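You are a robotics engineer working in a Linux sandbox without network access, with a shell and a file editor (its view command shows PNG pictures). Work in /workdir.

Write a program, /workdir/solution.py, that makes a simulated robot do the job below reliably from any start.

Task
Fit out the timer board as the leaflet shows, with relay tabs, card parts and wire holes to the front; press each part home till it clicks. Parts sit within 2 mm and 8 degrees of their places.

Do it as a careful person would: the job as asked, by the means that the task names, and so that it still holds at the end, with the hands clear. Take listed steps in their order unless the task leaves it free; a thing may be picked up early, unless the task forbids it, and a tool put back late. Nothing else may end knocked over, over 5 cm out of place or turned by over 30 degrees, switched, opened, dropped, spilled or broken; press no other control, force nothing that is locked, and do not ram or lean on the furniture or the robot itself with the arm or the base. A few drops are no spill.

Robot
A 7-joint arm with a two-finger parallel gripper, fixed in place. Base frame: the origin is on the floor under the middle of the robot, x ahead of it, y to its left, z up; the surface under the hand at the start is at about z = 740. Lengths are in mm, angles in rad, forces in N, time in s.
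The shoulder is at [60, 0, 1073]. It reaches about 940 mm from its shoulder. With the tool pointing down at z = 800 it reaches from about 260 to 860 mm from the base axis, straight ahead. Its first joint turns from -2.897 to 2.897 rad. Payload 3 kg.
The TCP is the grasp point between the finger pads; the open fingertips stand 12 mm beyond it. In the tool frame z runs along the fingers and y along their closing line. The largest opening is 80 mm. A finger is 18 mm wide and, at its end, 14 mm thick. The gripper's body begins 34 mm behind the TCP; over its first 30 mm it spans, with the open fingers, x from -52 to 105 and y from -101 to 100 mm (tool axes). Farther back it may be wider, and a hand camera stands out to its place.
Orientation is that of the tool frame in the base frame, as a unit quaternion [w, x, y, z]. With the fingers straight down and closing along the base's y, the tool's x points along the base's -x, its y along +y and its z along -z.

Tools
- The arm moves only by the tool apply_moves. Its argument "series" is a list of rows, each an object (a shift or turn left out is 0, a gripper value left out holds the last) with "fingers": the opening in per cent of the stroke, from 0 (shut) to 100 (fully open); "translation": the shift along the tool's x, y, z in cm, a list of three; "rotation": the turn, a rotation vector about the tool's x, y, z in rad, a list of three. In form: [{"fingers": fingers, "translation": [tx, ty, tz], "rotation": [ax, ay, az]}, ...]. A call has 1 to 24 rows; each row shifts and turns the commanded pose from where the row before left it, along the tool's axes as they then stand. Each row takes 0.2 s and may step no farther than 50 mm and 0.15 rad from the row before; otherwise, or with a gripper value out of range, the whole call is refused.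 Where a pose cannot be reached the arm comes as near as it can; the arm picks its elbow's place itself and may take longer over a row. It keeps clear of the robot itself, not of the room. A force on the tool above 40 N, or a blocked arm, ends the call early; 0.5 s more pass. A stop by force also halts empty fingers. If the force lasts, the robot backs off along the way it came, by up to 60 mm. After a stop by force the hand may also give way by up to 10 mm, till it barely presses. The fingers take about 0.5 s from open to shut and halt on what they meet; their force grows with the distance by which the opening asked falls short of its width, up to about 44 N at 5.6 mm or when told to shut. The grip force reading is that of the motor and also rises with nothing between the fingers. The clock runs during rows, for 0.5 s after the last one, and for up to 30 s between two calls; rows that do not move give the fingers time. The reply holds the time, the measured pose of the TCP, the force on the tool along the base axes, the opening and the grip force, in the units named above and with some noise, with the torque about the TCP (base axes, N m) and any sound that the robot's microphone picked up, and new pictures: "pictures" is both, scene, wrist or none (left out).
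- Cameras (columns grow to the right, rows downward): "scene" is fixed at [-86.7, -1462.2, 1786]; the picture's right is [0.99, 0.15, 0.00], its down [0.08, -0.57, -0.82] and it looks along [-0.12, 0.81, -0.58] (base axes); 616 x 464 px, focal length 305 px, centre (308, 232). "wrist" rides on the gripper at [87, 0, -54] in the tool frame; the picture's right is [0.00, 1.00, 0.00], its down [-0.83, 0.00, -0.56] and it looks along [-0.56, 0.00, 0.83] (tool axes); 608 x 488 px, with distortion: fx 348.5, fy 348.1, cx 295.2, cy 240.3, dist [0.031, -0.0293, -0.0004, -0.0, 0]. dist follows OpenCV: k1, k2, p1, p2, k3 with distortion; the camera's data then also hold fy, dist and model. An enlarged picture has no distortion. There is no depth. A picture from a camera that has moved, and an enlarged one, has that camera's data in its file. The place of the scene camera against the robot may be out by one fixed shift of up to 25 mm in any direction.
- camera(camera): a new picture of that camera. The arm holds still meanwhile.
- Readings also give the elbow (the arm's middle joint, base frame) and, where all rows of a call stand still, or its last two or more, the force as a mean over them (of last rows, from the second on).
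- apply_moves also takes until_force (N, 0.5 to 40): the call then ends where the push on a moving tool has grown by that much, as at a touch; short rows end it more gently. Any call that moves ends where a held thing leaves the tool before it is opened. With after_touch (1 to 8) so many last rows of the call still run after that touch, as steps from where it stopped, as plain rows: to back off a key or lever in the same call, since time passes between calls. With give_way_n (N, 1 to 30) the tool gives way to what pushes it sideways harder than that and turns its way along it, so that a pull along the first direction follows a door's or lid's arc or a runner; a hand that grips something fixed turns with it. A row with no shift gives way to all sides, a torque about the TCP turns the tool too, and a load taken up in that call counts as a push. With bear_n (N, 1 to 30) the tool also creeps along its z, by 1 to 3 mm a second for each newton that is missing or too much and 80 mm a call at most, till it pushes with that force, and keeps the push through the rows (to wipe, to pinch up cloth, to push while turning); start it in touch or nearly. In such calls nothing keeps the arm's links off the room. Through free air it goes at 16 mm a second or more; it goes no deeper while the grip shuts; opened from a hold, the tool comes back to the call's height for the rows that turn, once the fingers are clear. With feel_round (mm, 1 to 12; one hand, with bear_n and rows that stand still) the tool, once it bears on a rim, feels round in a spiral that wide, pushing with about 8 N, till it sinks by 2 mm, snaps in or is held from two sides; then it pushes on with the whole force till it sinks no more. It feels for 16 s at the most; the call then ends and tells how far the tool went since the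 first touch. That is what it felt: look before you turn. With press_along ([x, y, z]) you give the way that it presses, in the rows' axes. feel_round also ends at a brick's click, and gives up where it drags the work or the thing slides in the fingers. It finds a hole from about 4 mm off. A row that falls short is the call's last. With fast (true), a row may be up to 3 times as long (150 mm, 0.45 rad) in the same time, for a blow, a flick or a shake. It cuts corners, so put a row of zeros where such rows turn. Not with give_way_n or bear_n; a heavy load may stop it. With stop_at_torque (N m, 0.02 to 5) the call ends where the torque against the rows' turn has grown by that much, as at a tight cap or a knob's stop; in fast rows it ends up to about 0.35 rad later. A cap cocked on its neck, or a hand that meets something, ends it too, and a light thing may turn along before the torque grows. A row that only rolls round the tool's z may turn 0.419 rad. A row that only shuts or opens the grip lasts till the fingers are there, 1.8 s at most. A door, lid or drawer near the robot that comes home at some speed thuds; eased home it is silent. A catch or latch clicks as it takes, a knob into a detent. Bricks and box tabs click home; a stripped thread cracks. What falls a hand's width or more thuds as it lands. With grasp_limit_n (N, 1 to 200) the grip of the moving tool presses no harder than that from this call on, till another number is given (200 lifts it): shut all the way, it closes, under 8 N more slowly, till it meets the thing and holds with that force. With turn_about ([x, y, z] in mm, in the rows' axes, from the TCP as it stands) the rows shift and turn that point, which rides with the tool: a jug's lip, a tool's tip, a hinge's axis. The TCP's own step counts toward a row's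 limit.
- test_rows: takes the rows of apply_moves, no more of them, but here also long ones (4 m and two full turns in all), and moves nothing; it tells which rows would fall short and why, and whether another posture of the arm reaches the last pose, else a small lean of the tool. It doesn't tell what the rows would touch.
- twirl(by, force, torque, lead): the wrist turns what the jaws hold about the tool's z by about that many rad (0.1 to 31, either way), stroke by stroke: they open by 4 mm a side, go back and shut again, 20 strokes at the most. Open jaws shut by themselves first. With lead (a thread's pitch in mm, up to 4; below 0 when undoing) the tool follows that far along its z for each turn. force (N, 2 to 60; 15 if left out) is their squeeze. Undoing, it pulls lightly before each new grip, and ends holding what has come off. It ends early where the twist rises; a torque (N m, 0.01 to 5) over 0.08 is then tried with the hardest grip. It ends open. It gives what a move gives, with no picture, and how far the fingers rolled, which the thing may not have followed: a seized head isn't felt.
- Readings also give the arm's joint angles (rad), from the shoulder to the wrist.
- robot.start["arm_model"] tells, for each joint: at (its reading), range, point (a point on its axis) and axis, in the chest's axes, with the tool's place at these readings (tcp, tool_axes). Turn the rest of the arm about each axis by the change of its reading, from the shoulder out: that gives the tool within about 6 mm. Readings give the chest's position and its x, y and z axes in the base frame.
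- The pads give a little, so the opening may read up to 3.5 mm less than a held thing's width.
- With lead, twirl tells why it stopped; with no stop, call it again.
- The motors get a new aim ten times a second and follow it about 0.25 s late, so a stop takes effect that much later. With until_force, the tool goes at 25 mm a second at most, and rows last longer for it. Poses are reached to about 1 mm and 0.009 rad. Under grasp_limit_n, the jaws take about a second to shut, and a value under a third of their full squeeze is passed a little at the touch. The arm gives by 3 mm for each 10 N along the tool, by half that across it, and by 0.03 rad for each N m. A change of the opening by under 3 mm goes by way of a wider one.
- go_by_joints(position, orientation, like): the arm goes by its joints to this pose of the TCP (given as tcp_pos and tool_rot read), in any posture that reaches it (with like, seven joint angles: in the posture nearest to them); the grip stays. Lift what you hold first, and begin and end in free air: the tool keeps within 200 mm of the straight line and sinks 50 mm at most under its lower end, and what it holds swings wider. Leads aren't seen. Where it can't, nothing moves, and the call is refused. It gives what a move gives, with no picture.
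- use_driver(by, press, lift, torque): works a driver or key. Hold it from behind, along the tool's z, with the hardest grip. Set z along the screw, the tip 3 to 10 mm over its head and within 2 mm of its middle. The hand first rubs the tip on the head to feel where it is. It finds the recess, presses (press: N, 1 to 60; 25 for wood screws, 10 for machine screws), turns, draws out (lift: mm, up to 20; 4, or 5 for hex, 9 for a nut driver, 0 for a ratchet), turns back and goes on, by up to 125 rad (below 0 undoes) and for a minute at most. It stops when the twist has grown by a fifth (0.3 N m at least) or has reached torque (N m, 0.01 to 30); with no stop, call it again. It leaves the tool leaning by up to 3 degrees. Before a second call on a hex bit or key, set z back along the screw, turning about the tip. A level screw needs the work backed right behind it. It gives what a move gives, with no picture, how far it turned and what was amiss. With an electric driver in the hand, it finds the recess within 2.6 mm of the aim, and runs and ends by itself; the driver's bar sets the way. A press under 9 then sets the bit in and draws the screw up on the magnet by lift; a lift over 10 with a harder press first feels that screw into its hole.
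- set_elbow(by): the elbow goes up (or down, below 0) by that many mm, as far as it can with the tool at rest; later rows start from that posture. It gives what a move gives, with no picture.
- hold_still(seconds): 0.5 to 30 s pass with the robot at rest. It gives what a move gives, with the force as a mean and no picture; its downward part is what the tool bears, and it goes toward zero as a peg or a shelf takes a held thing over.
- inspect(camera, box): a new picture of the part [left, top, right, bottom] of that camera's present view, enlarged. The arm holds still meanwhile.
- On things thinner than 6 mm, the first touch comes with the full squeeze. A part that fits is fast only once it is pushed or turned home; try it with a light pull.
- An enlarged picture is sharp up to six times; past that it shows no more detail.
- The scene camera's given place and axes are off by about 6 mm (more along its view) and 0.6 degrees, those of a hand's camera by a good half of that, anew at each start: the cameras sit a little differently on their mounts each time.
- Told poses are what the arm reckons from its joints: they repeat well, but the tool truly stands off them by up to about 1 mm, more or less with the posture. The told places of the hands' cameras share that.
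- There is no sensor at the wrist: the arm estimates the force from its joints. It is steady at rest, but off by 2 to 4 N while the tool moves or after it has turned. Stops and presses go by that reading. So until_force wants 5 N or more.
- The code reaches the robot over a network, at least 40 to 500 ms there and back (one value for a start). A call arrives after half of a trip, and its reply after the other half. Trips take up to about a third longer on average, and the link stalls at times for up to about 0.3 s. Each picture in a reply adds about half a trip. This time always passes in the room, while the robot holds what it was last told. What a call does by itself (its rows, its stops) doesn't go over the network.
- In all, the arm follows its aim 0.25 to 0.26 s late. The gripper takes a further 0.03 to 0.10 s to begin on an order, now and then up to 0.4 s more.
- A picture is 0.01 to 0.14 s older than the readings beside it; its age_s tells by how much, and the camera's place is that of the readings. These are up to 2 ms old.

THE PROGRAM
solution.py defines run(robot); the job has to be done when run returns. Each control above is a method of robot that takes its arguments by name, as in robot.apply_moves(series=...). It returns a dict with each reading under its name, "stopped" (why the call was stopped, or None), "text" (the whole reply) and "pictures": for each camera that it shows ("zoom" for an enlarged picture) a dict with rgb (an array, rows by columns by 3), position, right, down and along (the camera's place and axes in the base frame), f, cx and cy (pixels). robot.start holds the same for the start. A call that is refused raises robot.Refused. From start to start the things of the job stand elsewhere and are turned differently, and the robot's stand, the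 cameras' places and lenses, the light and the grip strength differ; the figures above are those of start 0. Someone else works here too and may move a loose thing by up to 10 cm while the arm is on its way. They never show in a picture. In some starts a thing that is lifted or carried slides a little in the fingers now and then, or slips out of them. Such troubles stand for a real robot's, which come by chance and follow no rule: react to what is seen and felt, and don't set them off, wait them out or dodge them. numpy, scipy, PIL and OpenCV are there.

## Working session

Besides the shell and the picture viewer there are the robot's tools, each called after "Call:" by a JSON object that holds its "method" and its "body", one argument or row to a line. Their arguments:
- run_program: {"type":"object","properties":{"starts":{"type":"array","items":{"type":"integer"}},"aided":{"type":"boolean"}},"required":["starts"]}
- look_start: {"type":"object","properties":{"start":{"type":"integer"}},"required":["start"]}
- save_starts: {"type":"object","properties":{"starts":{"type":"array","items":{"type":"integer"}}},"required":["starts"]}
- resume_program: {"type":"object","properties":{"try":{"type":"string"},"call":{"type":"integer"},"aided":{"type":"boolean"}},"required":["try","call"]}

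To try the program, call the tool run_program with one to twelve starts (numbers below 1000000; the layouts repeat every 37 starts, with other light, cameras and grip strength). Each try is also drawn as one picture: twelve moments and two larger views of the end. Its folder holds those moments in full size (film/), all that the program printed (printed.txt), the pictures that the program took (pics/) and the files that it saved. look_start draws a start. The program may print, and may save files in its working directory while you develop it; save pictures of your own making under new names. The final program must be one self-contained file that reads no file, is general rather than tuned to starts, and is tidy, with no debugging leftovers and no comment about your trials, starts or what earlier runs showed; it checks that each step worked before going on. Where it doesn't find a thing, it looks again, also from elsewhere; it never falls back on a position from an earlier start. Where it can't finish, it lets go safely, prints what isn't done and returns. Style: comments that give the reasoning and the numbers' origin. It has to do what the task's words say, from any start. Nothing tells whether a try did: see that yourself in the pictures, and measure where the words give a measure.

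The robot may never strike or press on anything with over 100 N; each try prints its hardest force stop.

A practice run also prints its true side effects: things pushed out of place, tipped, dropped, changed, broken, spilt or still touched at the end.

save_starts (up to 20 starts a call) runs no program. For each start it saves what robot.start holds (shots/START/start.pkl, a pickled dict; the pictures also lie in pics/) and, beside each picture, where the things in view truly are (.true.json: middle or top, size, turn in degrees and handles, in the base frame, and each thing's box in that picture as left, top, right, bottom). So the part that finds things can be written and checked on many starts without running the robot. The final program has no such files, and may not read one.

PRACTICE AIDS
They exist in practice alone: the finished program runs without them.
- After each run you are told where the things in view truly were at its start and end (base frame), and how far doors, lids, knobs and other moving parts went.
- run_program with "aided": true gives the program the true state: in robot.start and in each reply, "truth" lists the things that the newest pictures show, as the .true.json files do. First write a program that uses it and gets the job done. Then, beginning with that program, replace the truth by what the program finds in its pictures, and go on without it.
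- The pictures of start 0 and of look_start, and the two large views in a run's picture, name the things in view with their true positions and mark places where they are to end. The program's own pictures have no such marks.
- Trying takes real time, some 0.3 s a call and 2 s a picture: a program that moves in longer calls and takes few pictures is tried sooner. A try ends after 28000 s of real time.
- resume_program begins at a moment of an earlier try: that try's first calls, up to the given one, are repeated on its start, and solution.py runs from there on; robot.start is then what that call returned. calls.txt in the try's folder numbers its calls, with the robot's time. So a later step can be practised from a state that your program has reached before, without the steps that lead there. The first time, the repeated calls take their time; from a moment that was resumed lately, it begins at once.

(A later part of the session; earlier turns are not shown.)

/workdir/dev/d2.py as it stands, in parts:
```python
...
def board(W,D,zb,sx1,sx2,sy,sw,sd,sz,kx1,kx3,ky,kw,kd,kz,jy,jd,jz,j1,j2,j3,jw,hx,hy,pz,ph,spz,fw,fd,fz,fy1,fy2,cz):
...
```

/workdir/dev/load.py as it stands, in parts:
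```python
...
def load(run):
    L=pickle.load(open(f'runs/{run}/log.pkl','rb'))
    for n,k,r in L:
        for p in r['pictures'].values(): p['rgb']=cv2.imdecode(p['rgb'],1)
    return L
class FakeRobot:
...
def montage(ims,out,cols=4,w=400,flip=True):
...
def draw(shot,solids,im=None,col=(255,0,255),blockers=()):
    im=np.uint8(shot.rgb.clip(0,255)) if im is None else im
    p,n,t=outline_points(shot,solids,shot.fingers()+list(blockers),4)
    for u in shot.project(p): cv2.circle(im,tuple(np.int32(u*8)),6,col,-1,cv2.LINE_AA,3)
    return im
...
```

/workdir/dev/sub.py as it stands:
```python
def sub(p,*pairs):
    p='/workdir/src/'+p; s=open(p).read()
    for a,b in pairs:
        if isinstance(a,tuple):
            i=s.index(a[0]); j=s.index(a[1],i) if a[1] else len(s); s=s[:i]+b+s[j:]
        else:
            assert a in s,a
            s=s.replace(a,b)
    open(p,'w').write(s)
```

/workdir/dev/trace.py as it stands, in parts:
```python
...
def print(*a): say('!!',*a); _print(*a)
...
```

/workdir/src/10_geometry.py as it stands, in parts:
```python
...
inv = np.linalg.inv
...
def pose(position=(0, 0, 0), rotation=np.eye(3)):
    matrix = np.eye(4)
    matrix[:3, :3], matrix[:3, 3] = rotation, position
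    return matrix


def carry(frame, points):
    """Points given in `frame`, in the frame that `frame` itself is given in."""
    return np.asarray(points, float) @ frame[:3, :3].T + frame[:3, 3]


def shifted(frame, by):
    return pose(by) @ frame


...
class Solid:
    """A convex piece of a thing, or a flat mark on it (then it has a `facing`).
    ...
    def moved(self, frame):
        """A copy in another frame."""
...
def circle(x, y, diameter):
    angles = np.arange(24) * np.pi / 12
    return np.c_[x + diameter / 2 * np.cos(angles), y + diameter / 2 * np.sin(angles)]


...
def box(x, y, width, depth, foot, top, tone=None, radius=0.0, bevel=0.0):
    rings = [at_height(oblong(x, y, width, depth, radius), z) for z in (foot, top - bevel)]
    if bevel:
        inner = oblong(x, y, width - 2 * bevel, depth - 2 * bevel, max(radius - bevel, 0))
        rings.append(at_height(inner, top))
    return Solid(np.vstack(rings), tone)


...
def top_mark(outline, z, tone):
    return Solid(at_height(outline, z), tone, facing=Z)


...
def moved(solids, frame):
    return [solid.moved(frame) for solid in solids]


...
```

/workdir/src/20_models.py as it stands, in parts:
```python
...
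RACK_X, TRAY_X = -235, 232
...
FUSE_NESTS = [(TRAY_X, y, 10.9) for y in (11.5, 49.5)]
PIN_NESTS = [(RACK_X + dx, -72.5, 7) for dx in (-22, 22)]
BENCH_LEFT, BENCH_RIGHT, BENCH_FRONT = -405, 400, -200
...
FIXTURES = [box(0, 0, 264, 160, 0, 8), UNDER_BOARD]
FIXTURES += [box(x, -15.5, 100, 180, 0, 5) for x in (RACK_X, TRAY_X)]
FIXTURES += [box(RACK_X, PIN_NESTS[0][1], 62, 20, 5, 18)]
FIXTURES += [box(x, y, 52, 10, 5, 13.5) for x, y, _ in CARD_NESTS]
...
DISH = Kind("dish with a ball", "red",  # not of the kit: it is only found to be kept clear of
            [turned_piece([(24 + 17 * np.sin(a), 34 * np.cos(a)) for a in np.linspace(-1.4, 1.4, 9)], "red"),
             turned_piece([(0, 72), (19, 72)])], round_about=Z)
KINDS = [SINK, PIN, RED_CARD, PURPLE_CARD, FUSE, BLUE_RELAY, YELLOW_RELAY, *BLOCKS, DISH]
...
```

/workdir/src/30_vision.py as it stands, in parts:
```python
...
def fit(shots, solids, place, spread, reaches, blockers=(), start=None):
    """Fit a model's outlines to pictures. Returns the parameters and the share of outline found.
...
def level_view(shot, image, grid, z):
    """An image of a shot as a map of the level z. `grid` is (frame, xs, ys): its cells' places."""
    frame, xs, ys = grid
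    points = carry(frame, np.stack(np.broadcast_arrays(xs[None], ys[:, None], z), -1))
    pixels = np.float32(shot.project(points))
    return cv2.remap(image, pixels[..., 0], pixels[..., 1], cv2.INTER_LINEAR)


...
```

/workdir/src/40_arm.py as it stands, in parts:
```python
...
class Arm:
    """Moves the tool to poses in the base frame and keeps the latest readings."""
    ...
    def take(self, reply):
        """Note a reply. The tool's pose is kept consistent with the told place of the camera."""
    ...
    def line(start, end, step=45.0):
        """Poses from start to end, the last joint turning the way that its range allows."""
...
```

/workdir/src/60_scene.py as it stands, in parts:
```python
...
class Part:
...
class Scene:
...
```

```bash
cd /workdir && cat > dev/calls.py <<'EOF'
exec(open('dev/load.py').read())
run,a,b=sys.argv[1],int(sys.argv[2]),int(sys.argv[3])
L=pickle.load(open(f'runs/{run}/log.pkl','rb')); B=pickle.load(open(f'runs/{run}/scene.pkl','rb'))['board']
np.set_printoptions(precision=1)
for i in range(a,min(b+1,len(L))):
    n,k,r=L[i]
    if 'tcp_pos' not in r or n in('inspect','camera'): print(i,n,r['tag']); continue
    print(i,n[:5],len(k.get('series',[])),{x:y for x,y in k.items() if x not in('series','pictures')} or '',carry(inv(B),r['tcp_pos']),'F',np.array(r['force'])@B[:3,:3],'gap',r['finger_gap'],r.get('heard') or '',(r['stopped'] or '')[:70])
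EOF
./py dev/calls.py 011_start15 94 105; ./py dev/calls.py 011_start15 125 150;  ./py dev/calls.py 011_start18 142 166; grep -A8 "^\[142\] MOVE" runs/011_start18/trace.txt
```

```text
94 apply 4  [69.8 43.4 78.2] F [-0.7  0.1 -1.4] gap 41.5  
95 apply 12  [-10.5  -5.3  71.8] F [ 1.2 -0.8 -0.9] gap 18.7  
96 inspect pick push pin
97 apply 1  [-10.9  -3.7  61.4] F [ 0.2 -0.8 -1.3] gap 18.7  
98 apply 1  [-10.   -5.1  60.3] F [ 0.5 -0.6 -1.4] gap 18.7  
99 apply 1  [-10.   -4.9  60.5] F [ 0.5 -0.8 -1.6] gap 18.7  
100 apply 1  [-11.2  -4.8  61.6] F [ 1.2 -1.1 -1.5] gap 18.7  
101 apply 8 {'until_force': 8} [-11.5  -4.3  41.3] F [-1.1 -0.   1.8] gap 18.7  
102 apply 1  [-10.6  -4.9  41.2] F [-2.1 -0.2  1.4] gap 18.7  
103 apply 1  [-10.6  -4.9  41.4] F [-1.8 -0.4  1.5] gap 10.9  
104 apply 6 {'until_force': 25} [-9.9 -4.5 51.9] F [ 1.2  0.1 -1.5] gap 0.0  stopped in row 5: the held thing left the tool; the commanded pose is 
105 apply 1  [-9.9 -4.5 52. ] F [ 1.6  0.  -1.6] gap 40.1  
125 apply 4  [39.4 42.1 78. ] F [-0.7 -1.1 -1.9] gap 18.7  
126 apply 16  [-271.2  -22.4  331.3] F [-0.9  3.9  3.2] gap 18.7  
127 apply 9  [ -0.2 -22.2 332.7] F [-1.2  2.9  3.7] gap 18.7  
128 apply 10  [269.6 -95.1 315.9] F [-2.1  3.4  5. ] gap 18.7  
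129 apply 11  [ -6.2 -23.7 144.3] F [-0.4  3.5  2.4] gap 18.7  
130 inspect examine push pin
131 apply 13  [-24.1 -12.4 144.9] F [0.4 2.3 2.2] gap 18.7  
132 inspect examine push pin
133 apply 12  [339.2 -46.2 144.7] F [-1.2  0.9  1.3] gap 18.7  
134 inspect examine red display card
135 apply 13  [343.5 -25.2 144.3] F [-0.1 -0.6 -0.8] gap 18.7  
136 inspect examine red display card
137 apply 19  [349.1 -55.8 144.3] F [-0.   3.   3.8] gap 18.7  
138 inspect examine red display card
139 apply 13  [370.3 -52.4 144.6] F [-2.1  3.9  6.1] gap 18.7  
140 inspect examine red display card
141 apply 12  [-9.3 -6.5 71.7] F [-1.2  4.5  6.3] gap 18.7  
142 inspect pick push pin
143 apply 1  [-9.3 -6.2 62. ] F [-1.9  3.3  6.9] gap 18.7  
144 apply 1  [-10.4  -5.6  60.8] F [-0.4  2.8  6.7] gap 18.7  
145 apply 1  [-9.4 -6.  60.8] F [-0.7  3.3  6.4] gap 18.7  
146 apply 1  [-9.6 -6.1 61.9] F [-0.7  3.7  5.4] gap 18.7  
147 apply 8 {'until_force': 8} [-9.3 -5.5 41.8] F [-0.4  1.2  1.1] gap 18.7  
148 apply 1  [-9.7 -6.5 42. ] F [0.2 1.2 0.7] gap 18.7  
149 apply 1  [-9.7 -6.3 41. ] F [0.1 1.2 0.6] gap 18.7  
150 apply 1  [-9.2 -5.5 40.9] F [0.2 0.5 0.3] gap 18.7  
142 apply 4  [38.8 41.8 77.3] F [ 1.7  1.3 -0.2] gap 18.9  
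143 apply 24  [-295.1 -127.8   68.9] F [ 6.  -8.2  2.9] gap 18.9  
144 apply 6  [-338.3 -150.7   44.5] F [ 4.2 -7.   1.9] gap 18.9  
145 inspect pick push pin
146 apply 1  [-337.2 -150.4   36.6] F [ 5.2 -8.1  3.8] gap 18.9  
147 apply 1  [-336.5 -150.7   35.9] F [ 5.6 -7.1  2.3] gap 18.9  
148 apply 1  [-336.7 -150.4   36.1] F [ 5.6 -8.1  1.8] gap 18.9  
149 apply 8 {'until_force': 8} [-337.1 -149.7   16.2] F [-1.1  1.1  1.7] gap 18.9  
150 apply 1  [-336.2 -151.4   16.4] F [-0.6  0.3  1.4] gap 18.9  
151 apply 1  [-337.6 -151.    15.4] F [-1.6 -0.5  1.3] gap 18.9  
152 apply 1  [-336.9 -149.7   16.6] F [-2.3  0.8  1.2] gap 18.9  
153 apply 1  [-336.5 -150.9   16.5] F [-1.6  1.   1.7] gap 18.9  
154 apply 1  [-336.5 -150.9   16.4] F [-2.   0.1  2.3] gap 11.5  
155 apply 6 {'until_force': 25} [-336.9 -151.6   36.1] F [ 1.1  0.1 -1.9] gap 11.5  
156 set_e 0 {'by': 200} [-337.1 -151.3   36. ] F [ 0.6  0.3 -2.4] gap 11.5  
157 apply 18  [-267.2  -73.3   56.3] F [ 1.8  4.7 -0.9] gap 11.5  
158 inspect hand push pin
159 apply 1  [-265.7  -72.9   48.1] F [ 1.3  4.7 -0.8] gap 11.5  
160 apply 1  [-264.2  -73.2   48.2] F [ 0.5  4.3 -1.9] gap 11.5  
161 apply 1  [-264.7  -72.7   47.6] F [ 0.6  4.2 -0.8] gap 11.5  
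162 apply 1  [-264.7  -72.7   47.6] F [ 0.5  4.5 -1.5] gap 11.5  
163 apply 12 {'until_force': 6} [-264.7  -72.4   43.8] F [ 0.2 -0.5  0.3] gap 11.5  stopped in row 7: the force on the tool changed by as much as was aske
164 apply 6  [-265.9  -72.4   63.7] F [-1.1 -1.1 -1.5] gap 11.5  
165 apply 6  [-265.2  -72.8   57.5] F [ 0.6 -0.6 -0.5] gap 11.5  
166 inspect hand push pin
[142] MOVE push pin own 1.1 to [-257.   -72.5   11. ] yaw 180 tilt 0 w 13 [ 9.8  0.  24. ] pick h 180 lean 30 put h -180 lean 60 cpu 5
[155]   picked share 0.80 [ 0.7 -0.8 -0.4] gap 11.5 q [ 0.3  0.6  0.8  2.4  0.5  0.2 -1.9]
[158]   in hand [1.0, 1.0, 1.0, 1.0] [-0.9  0.2 -1.4] [0.  1.7 0. ]
[164] !! push pin: it met something as it was set down
[166]   in hand [1.0, 1.0, 1.0, 1.0] [-0.1 -0.   0.1] [ 0.   0.2 -0. ]
[172] !! push pin: it met something as it was set down
[180] examine orange [0.95] push pin [-367.  -151.9    6.8] yaw 2 tilt 90
[180] MOVE push pin own 1.1 to [-257.   -72.5   11. ] yaw 180 tilt 0 w 13 [ 9.8  0.  24. ] pick h -178 lean 30 put h -180 lean 60 cpu 5
[190]   picked share 0.84 [ 0.2 -0.   0. ] gap 11.5 q [ 0.7  0.5  0.4  2.3  1.   0.4 -2.3]
```

```bash
cd /workdir && cat > dev/pics.py <<'EOF'
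exec(open('dev/load.py').read())
run=sys.argv[1]; L=pickle.load(open(f'runs/{run}/log.pkl','rb')); ims=[]
want=[]
for a in sys.argv[2:]:
    if '-' in a: x,y=map(int,a.split('-')); want+=range(x,y+1)
    else: want.append(int(a))
for i in want:
    for p in L[i][2]['pictures'].values(): ims.append((cv2.imdecode(p['rgb'],1),f"{i} {L[i][2]['tag']}"))
montage(ims,'/tmp/m.jpg',cols=min(4 if len(ims)>6 else 3,len(ims)),w=400 if len(ims)>6 else 520)
EOF
./py dev/pics.py 011_start15 14-17 94-105 125-132
```

```text
(no output)
```

View /tmp/m.jpg

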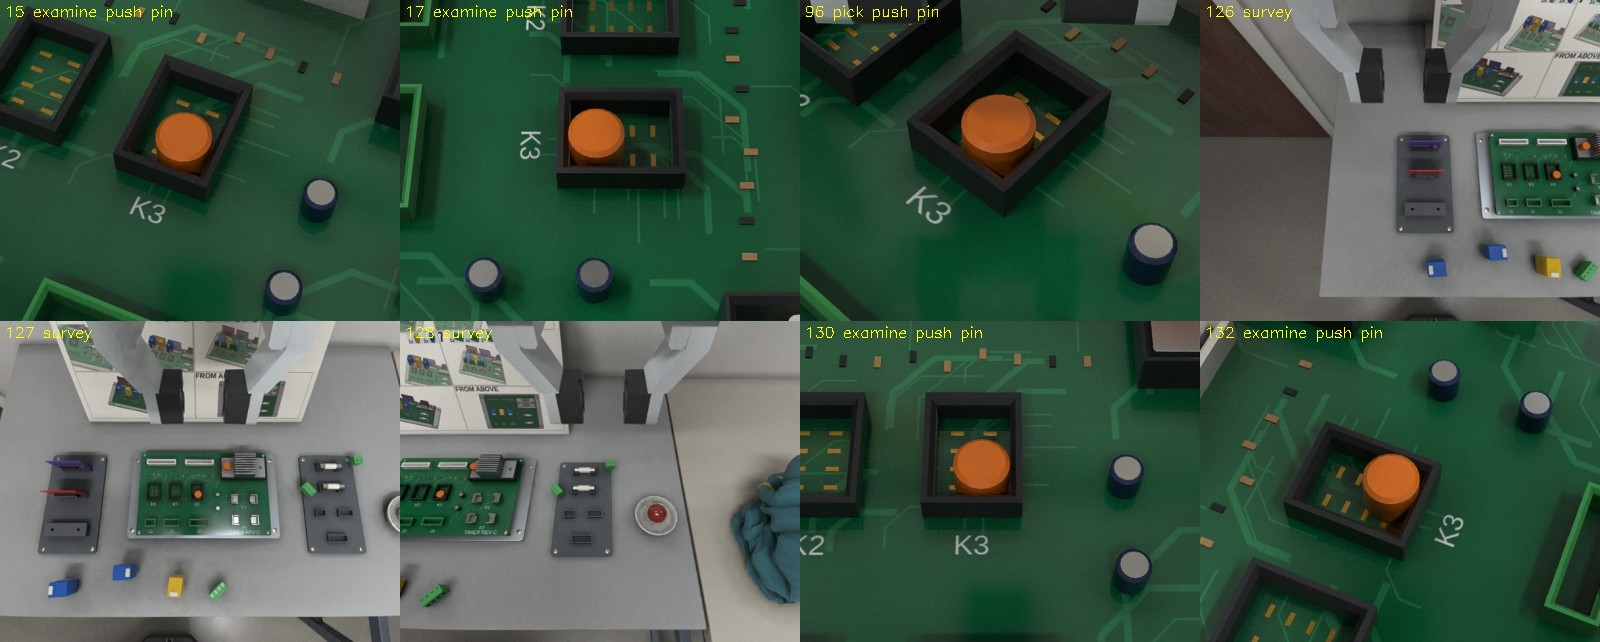

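```bash
cd /workdir && cat >> dev/load.py <<'EOF'
def run_scene(run):
    """scene as dumped by a traced run, with all its shots (by call number)"""
    L=load(run); d=pickle.load(open(f'runs/{run}/scene.pkl','rb')); a=Arm(FakeRobot(L)); a.camera.__dict__=d['camera']; S={}
    for i,(n,k,r) in enumerate(L):
        a.take(r)
        if r['pictures']: a.shot.tag=r['tag']; S[i]=a.shot
    sc=Scene.__new__(Scene); sc.arm=a; sc.held=None; sc.board=d['board']; sc.leaflet=d['leaflet']
    sc.parts=[Part([k for k in KINDS if k.name==n][0],F) for n,F in d['parts']]
    return sc,S,L
EOF
cat > /tmp/v.py <<'EOF'
exec(open('dev/load.py').read())
sc,S,L=run_scene('011_start18')
ims=[]
marks=moved([top_mark(circle(x,y,4.5),18,'dark') for x,y,_ in PIN_NESTS]+[box(RACK_X,-72.5,62,20,5,18,'any')],sc.board)
for i in [15,17,19,21,145,158]:
    ims.append((draw(S[i],marks),str(i)))
montage(ims,'/tmp/m.jpg',3,560)
EOF
./py /tmp/v.py
```

```text
(no output)
```

View /tmp/m.jpg

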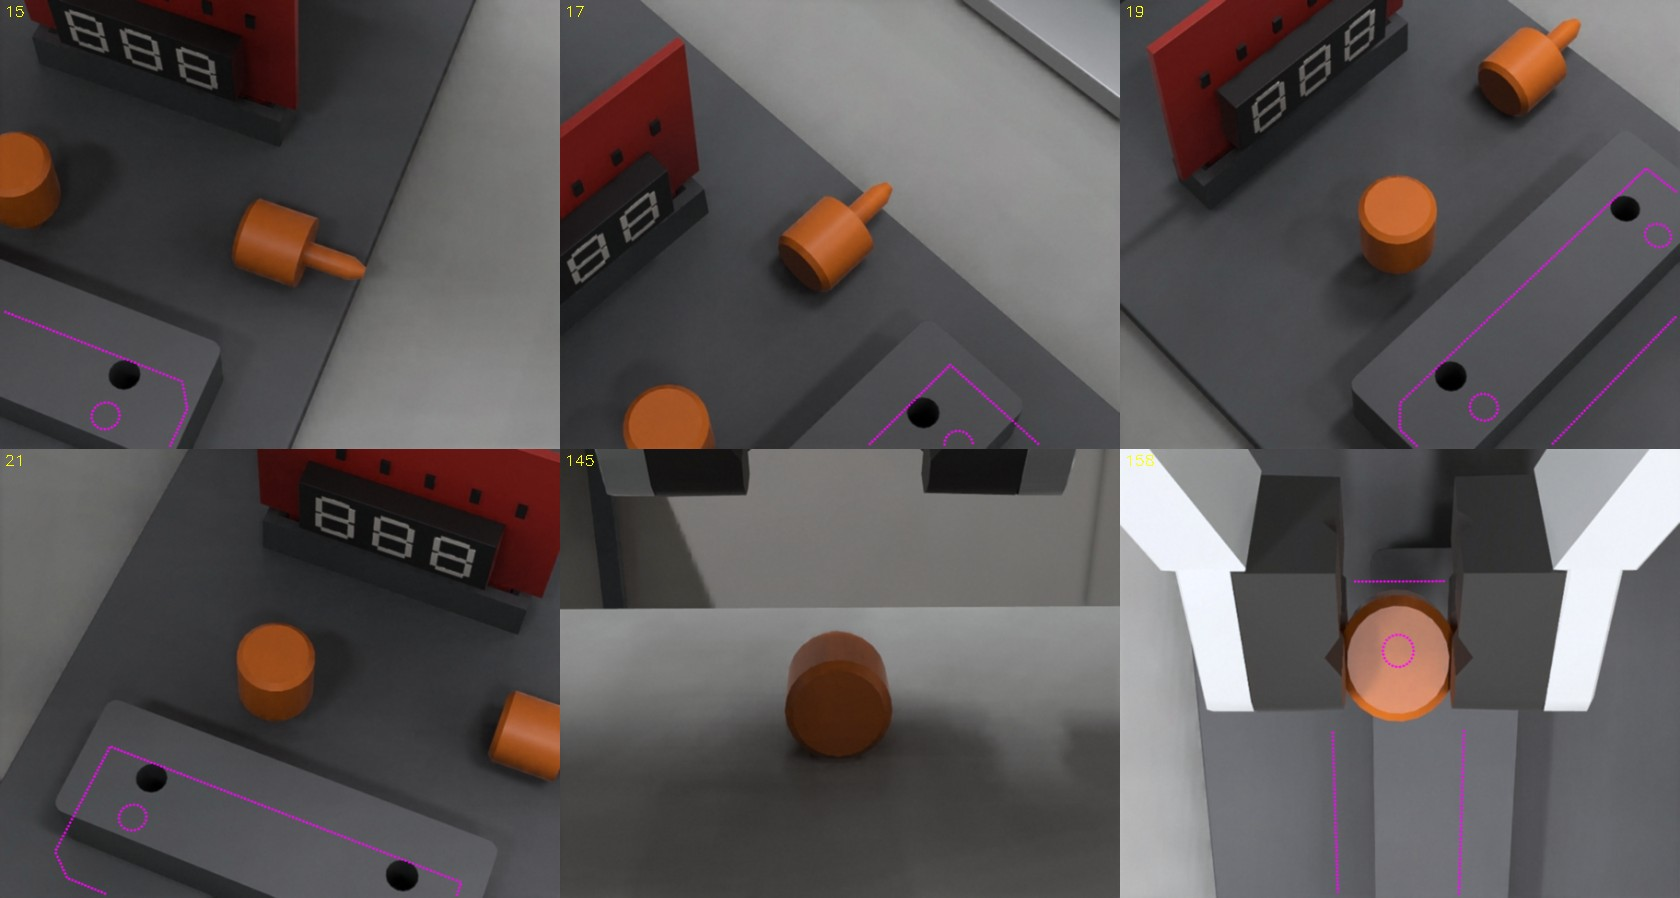

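```bash
cd /workdir && cat > /tmp/v.py <<'EOF'
exec(open('dev/load.py').read())
sc,S,L=run_scene('011_start18')
sh=[S[i] for i in (15,17,19,21)]
for x in (-22,22):
    F=sc.board@pose((RACK_X+x,-65.5,18))
    v,s=fit(sh,[top_mark(circle(0,0,5),0,'dark')],lambda v,_:shifted(F,v),[3,3,3],(3,2,1,.5,.5)); print(carry(inv(sc.board),F[:3,3]+v),s)
# ortho views
def ortho(shot,x0,x1,y0,y1,z,k=6):
    im=level_view(shot,np.float32(shot.rgb),(sc.board,np.arange(x0,x1,1/k),np.arange(y1,y0,-1/k)),z); im=np.uint8(np.clip(im*1.5,0,255))
    for x in range(x0,x1,10): cv2.line(im,((x-x0)*k,0),((x-x0)*k,8),(255,255,0)); cv2.putText(im,str(x),((x-x0)*k+2,20),0,.35,(255,255,0))
    for y in range(y0,y1,10): cv2.line(im,(0,(y1-y)*k),(8,(y1-y)*k),(255,255,0)); cv2.putText(im,str(y),(10,(y1-y)*k),0,.35,(255,255,0))
    return im
a=ortho(S[19],-280,-190,-90,-40,18); b=ortho(S[21],-280,-190,-90,-40,18)
cv2.imwrite('/tmp/o.jpg',np.hstack([a,b])[...,::-1])
fx=moved([Solid(s.corners,'any') for s in FIXTURES[2:-1]],sc.board)
ims=[(draw(S[i],fx),f'{i} {S[i].tag}') for i in S if 38<i<70]
montage(ims[:16],'/tmp/m.jpg',4,420)
EOF
./py /tmp/v.py
```

```text
[-257.035  -65.148   18.267] 1.0
[-213.124  -65.102   18.306] 1.0
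```

View /tmp/m.jpg

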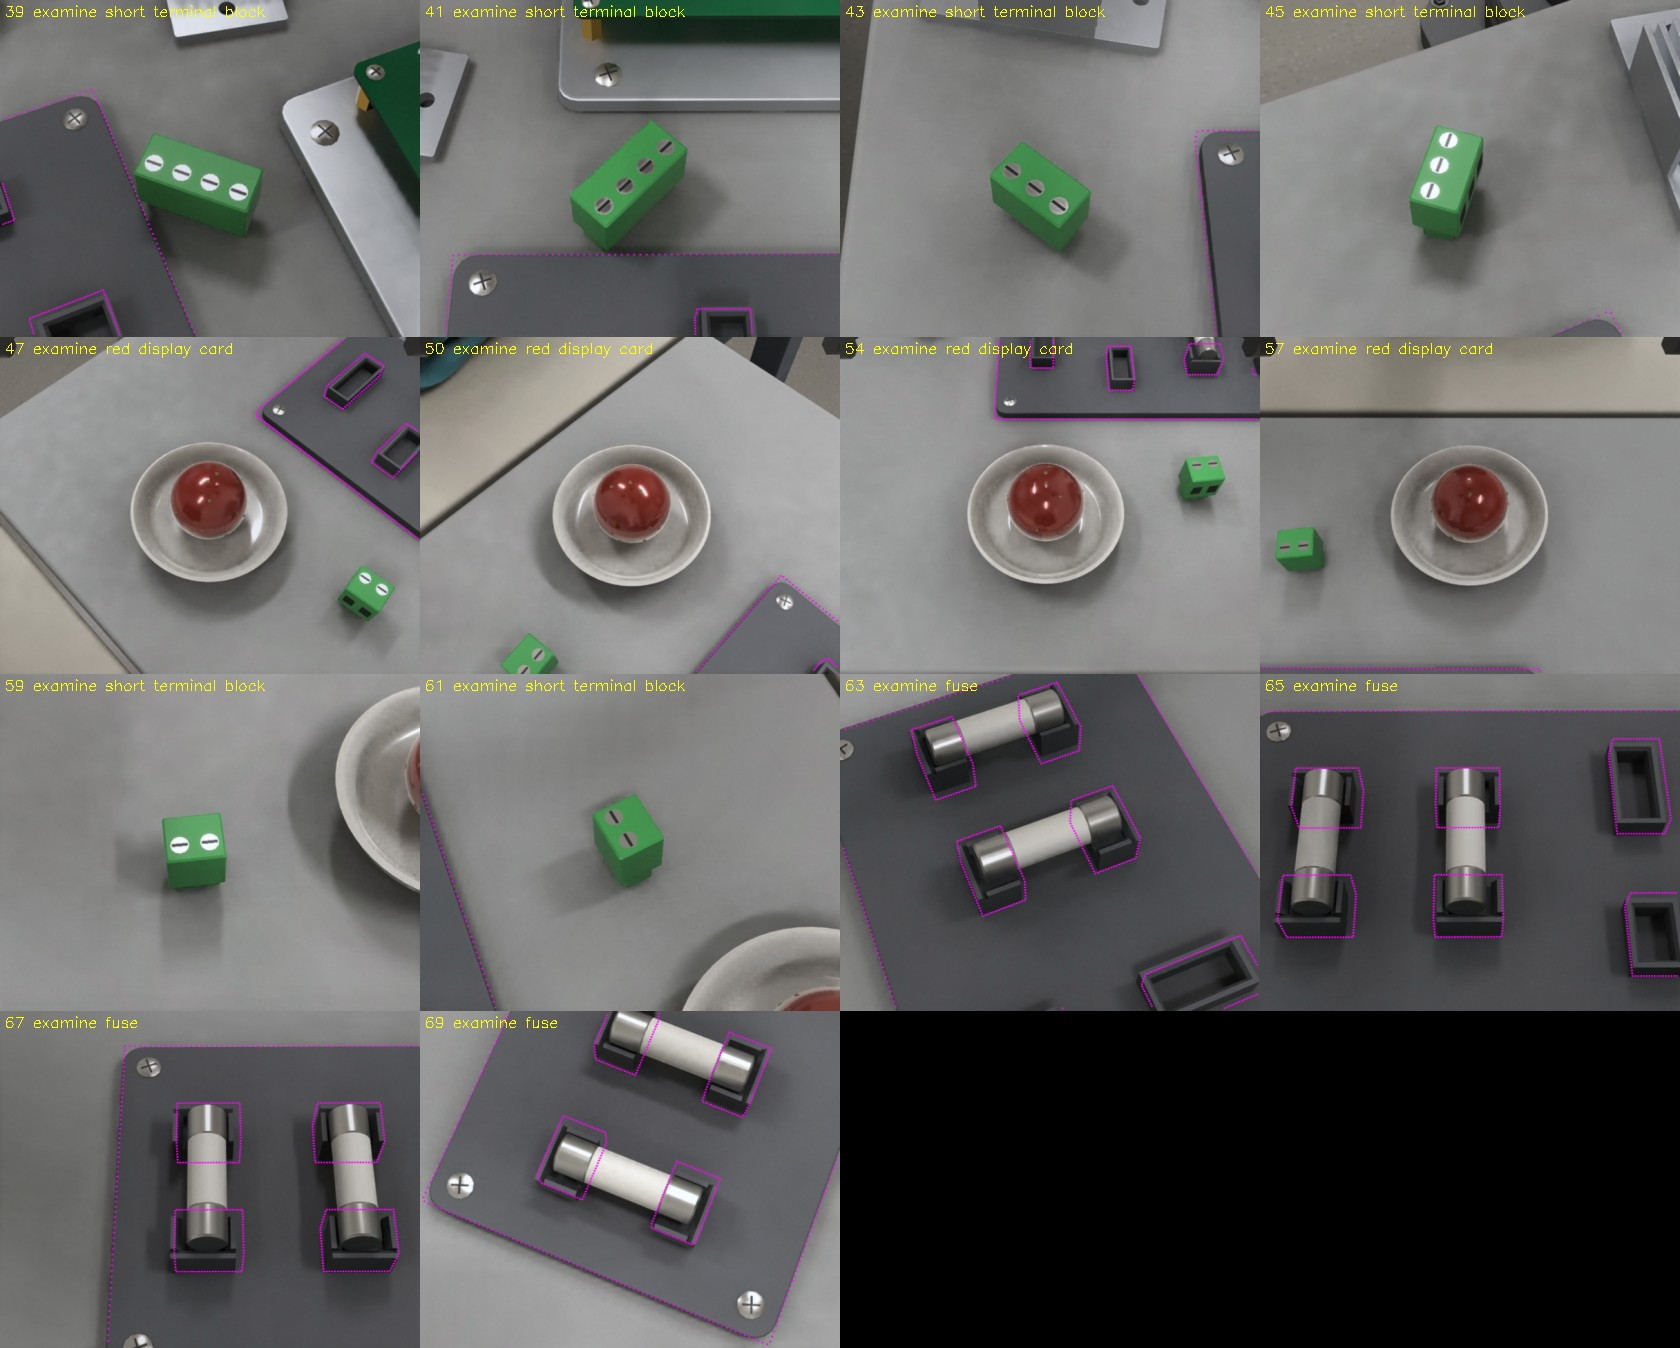

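View /tmp/o.jpg

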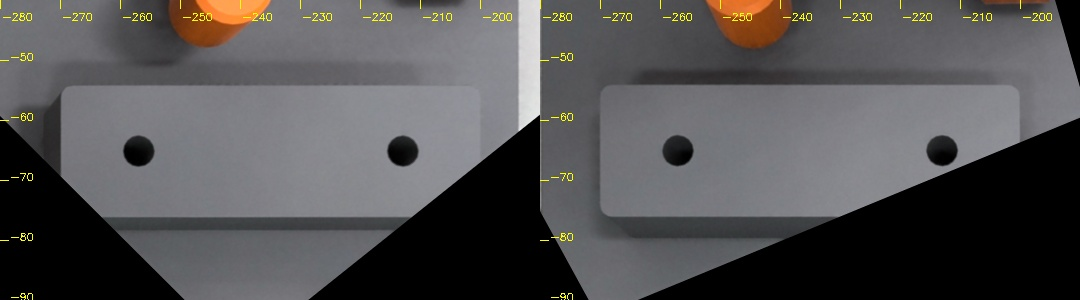

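```bash
cd /workdir && cat > /tmp/e.py <<'EOF'
exec(open('/workdir/dev/sub.py').read())
sub('20_models.py',('(RACK_X + dx, -72.5, 7)','(RACK_X + dx, -65.1, 7.2)'),('PIN_NESTS[0][1], 62, 20, 5, 18)','PIN_NESTS[0][1], 70, 22, 5, 18.2)'))
EOF
./py /tmp/e.py; cat > /tmp/v.py <<'EOF'
exec(open('dev/load.py').read())
ims=[]
sc,S,L=run_scene('011_start0')
cards=[s for p in sc.parts if 'card' in p.kind.name for s in p.solids]
for i in S:
    if 'card' in (S[i].tag or '') and (i<44 or i in(152,153,154,166,167,223,224,243)): ims.append((draw(S[i],cards) if i<44 else S[i].rgb,f'{i} {S[i].tag}'))
sc,S,L=run_scene('011_start18')
d=moved(DISH.solids,pose((797,23,740.4)))
for i in (47,50): ims.append((draw(S[i],d+[Solid(d[1].corners,'any')]),f'{i}'))
montage(ims,'/tmp/m.jpg',4,420)
EOF
./py /tmp/v.py
```

```text
(no output)
```

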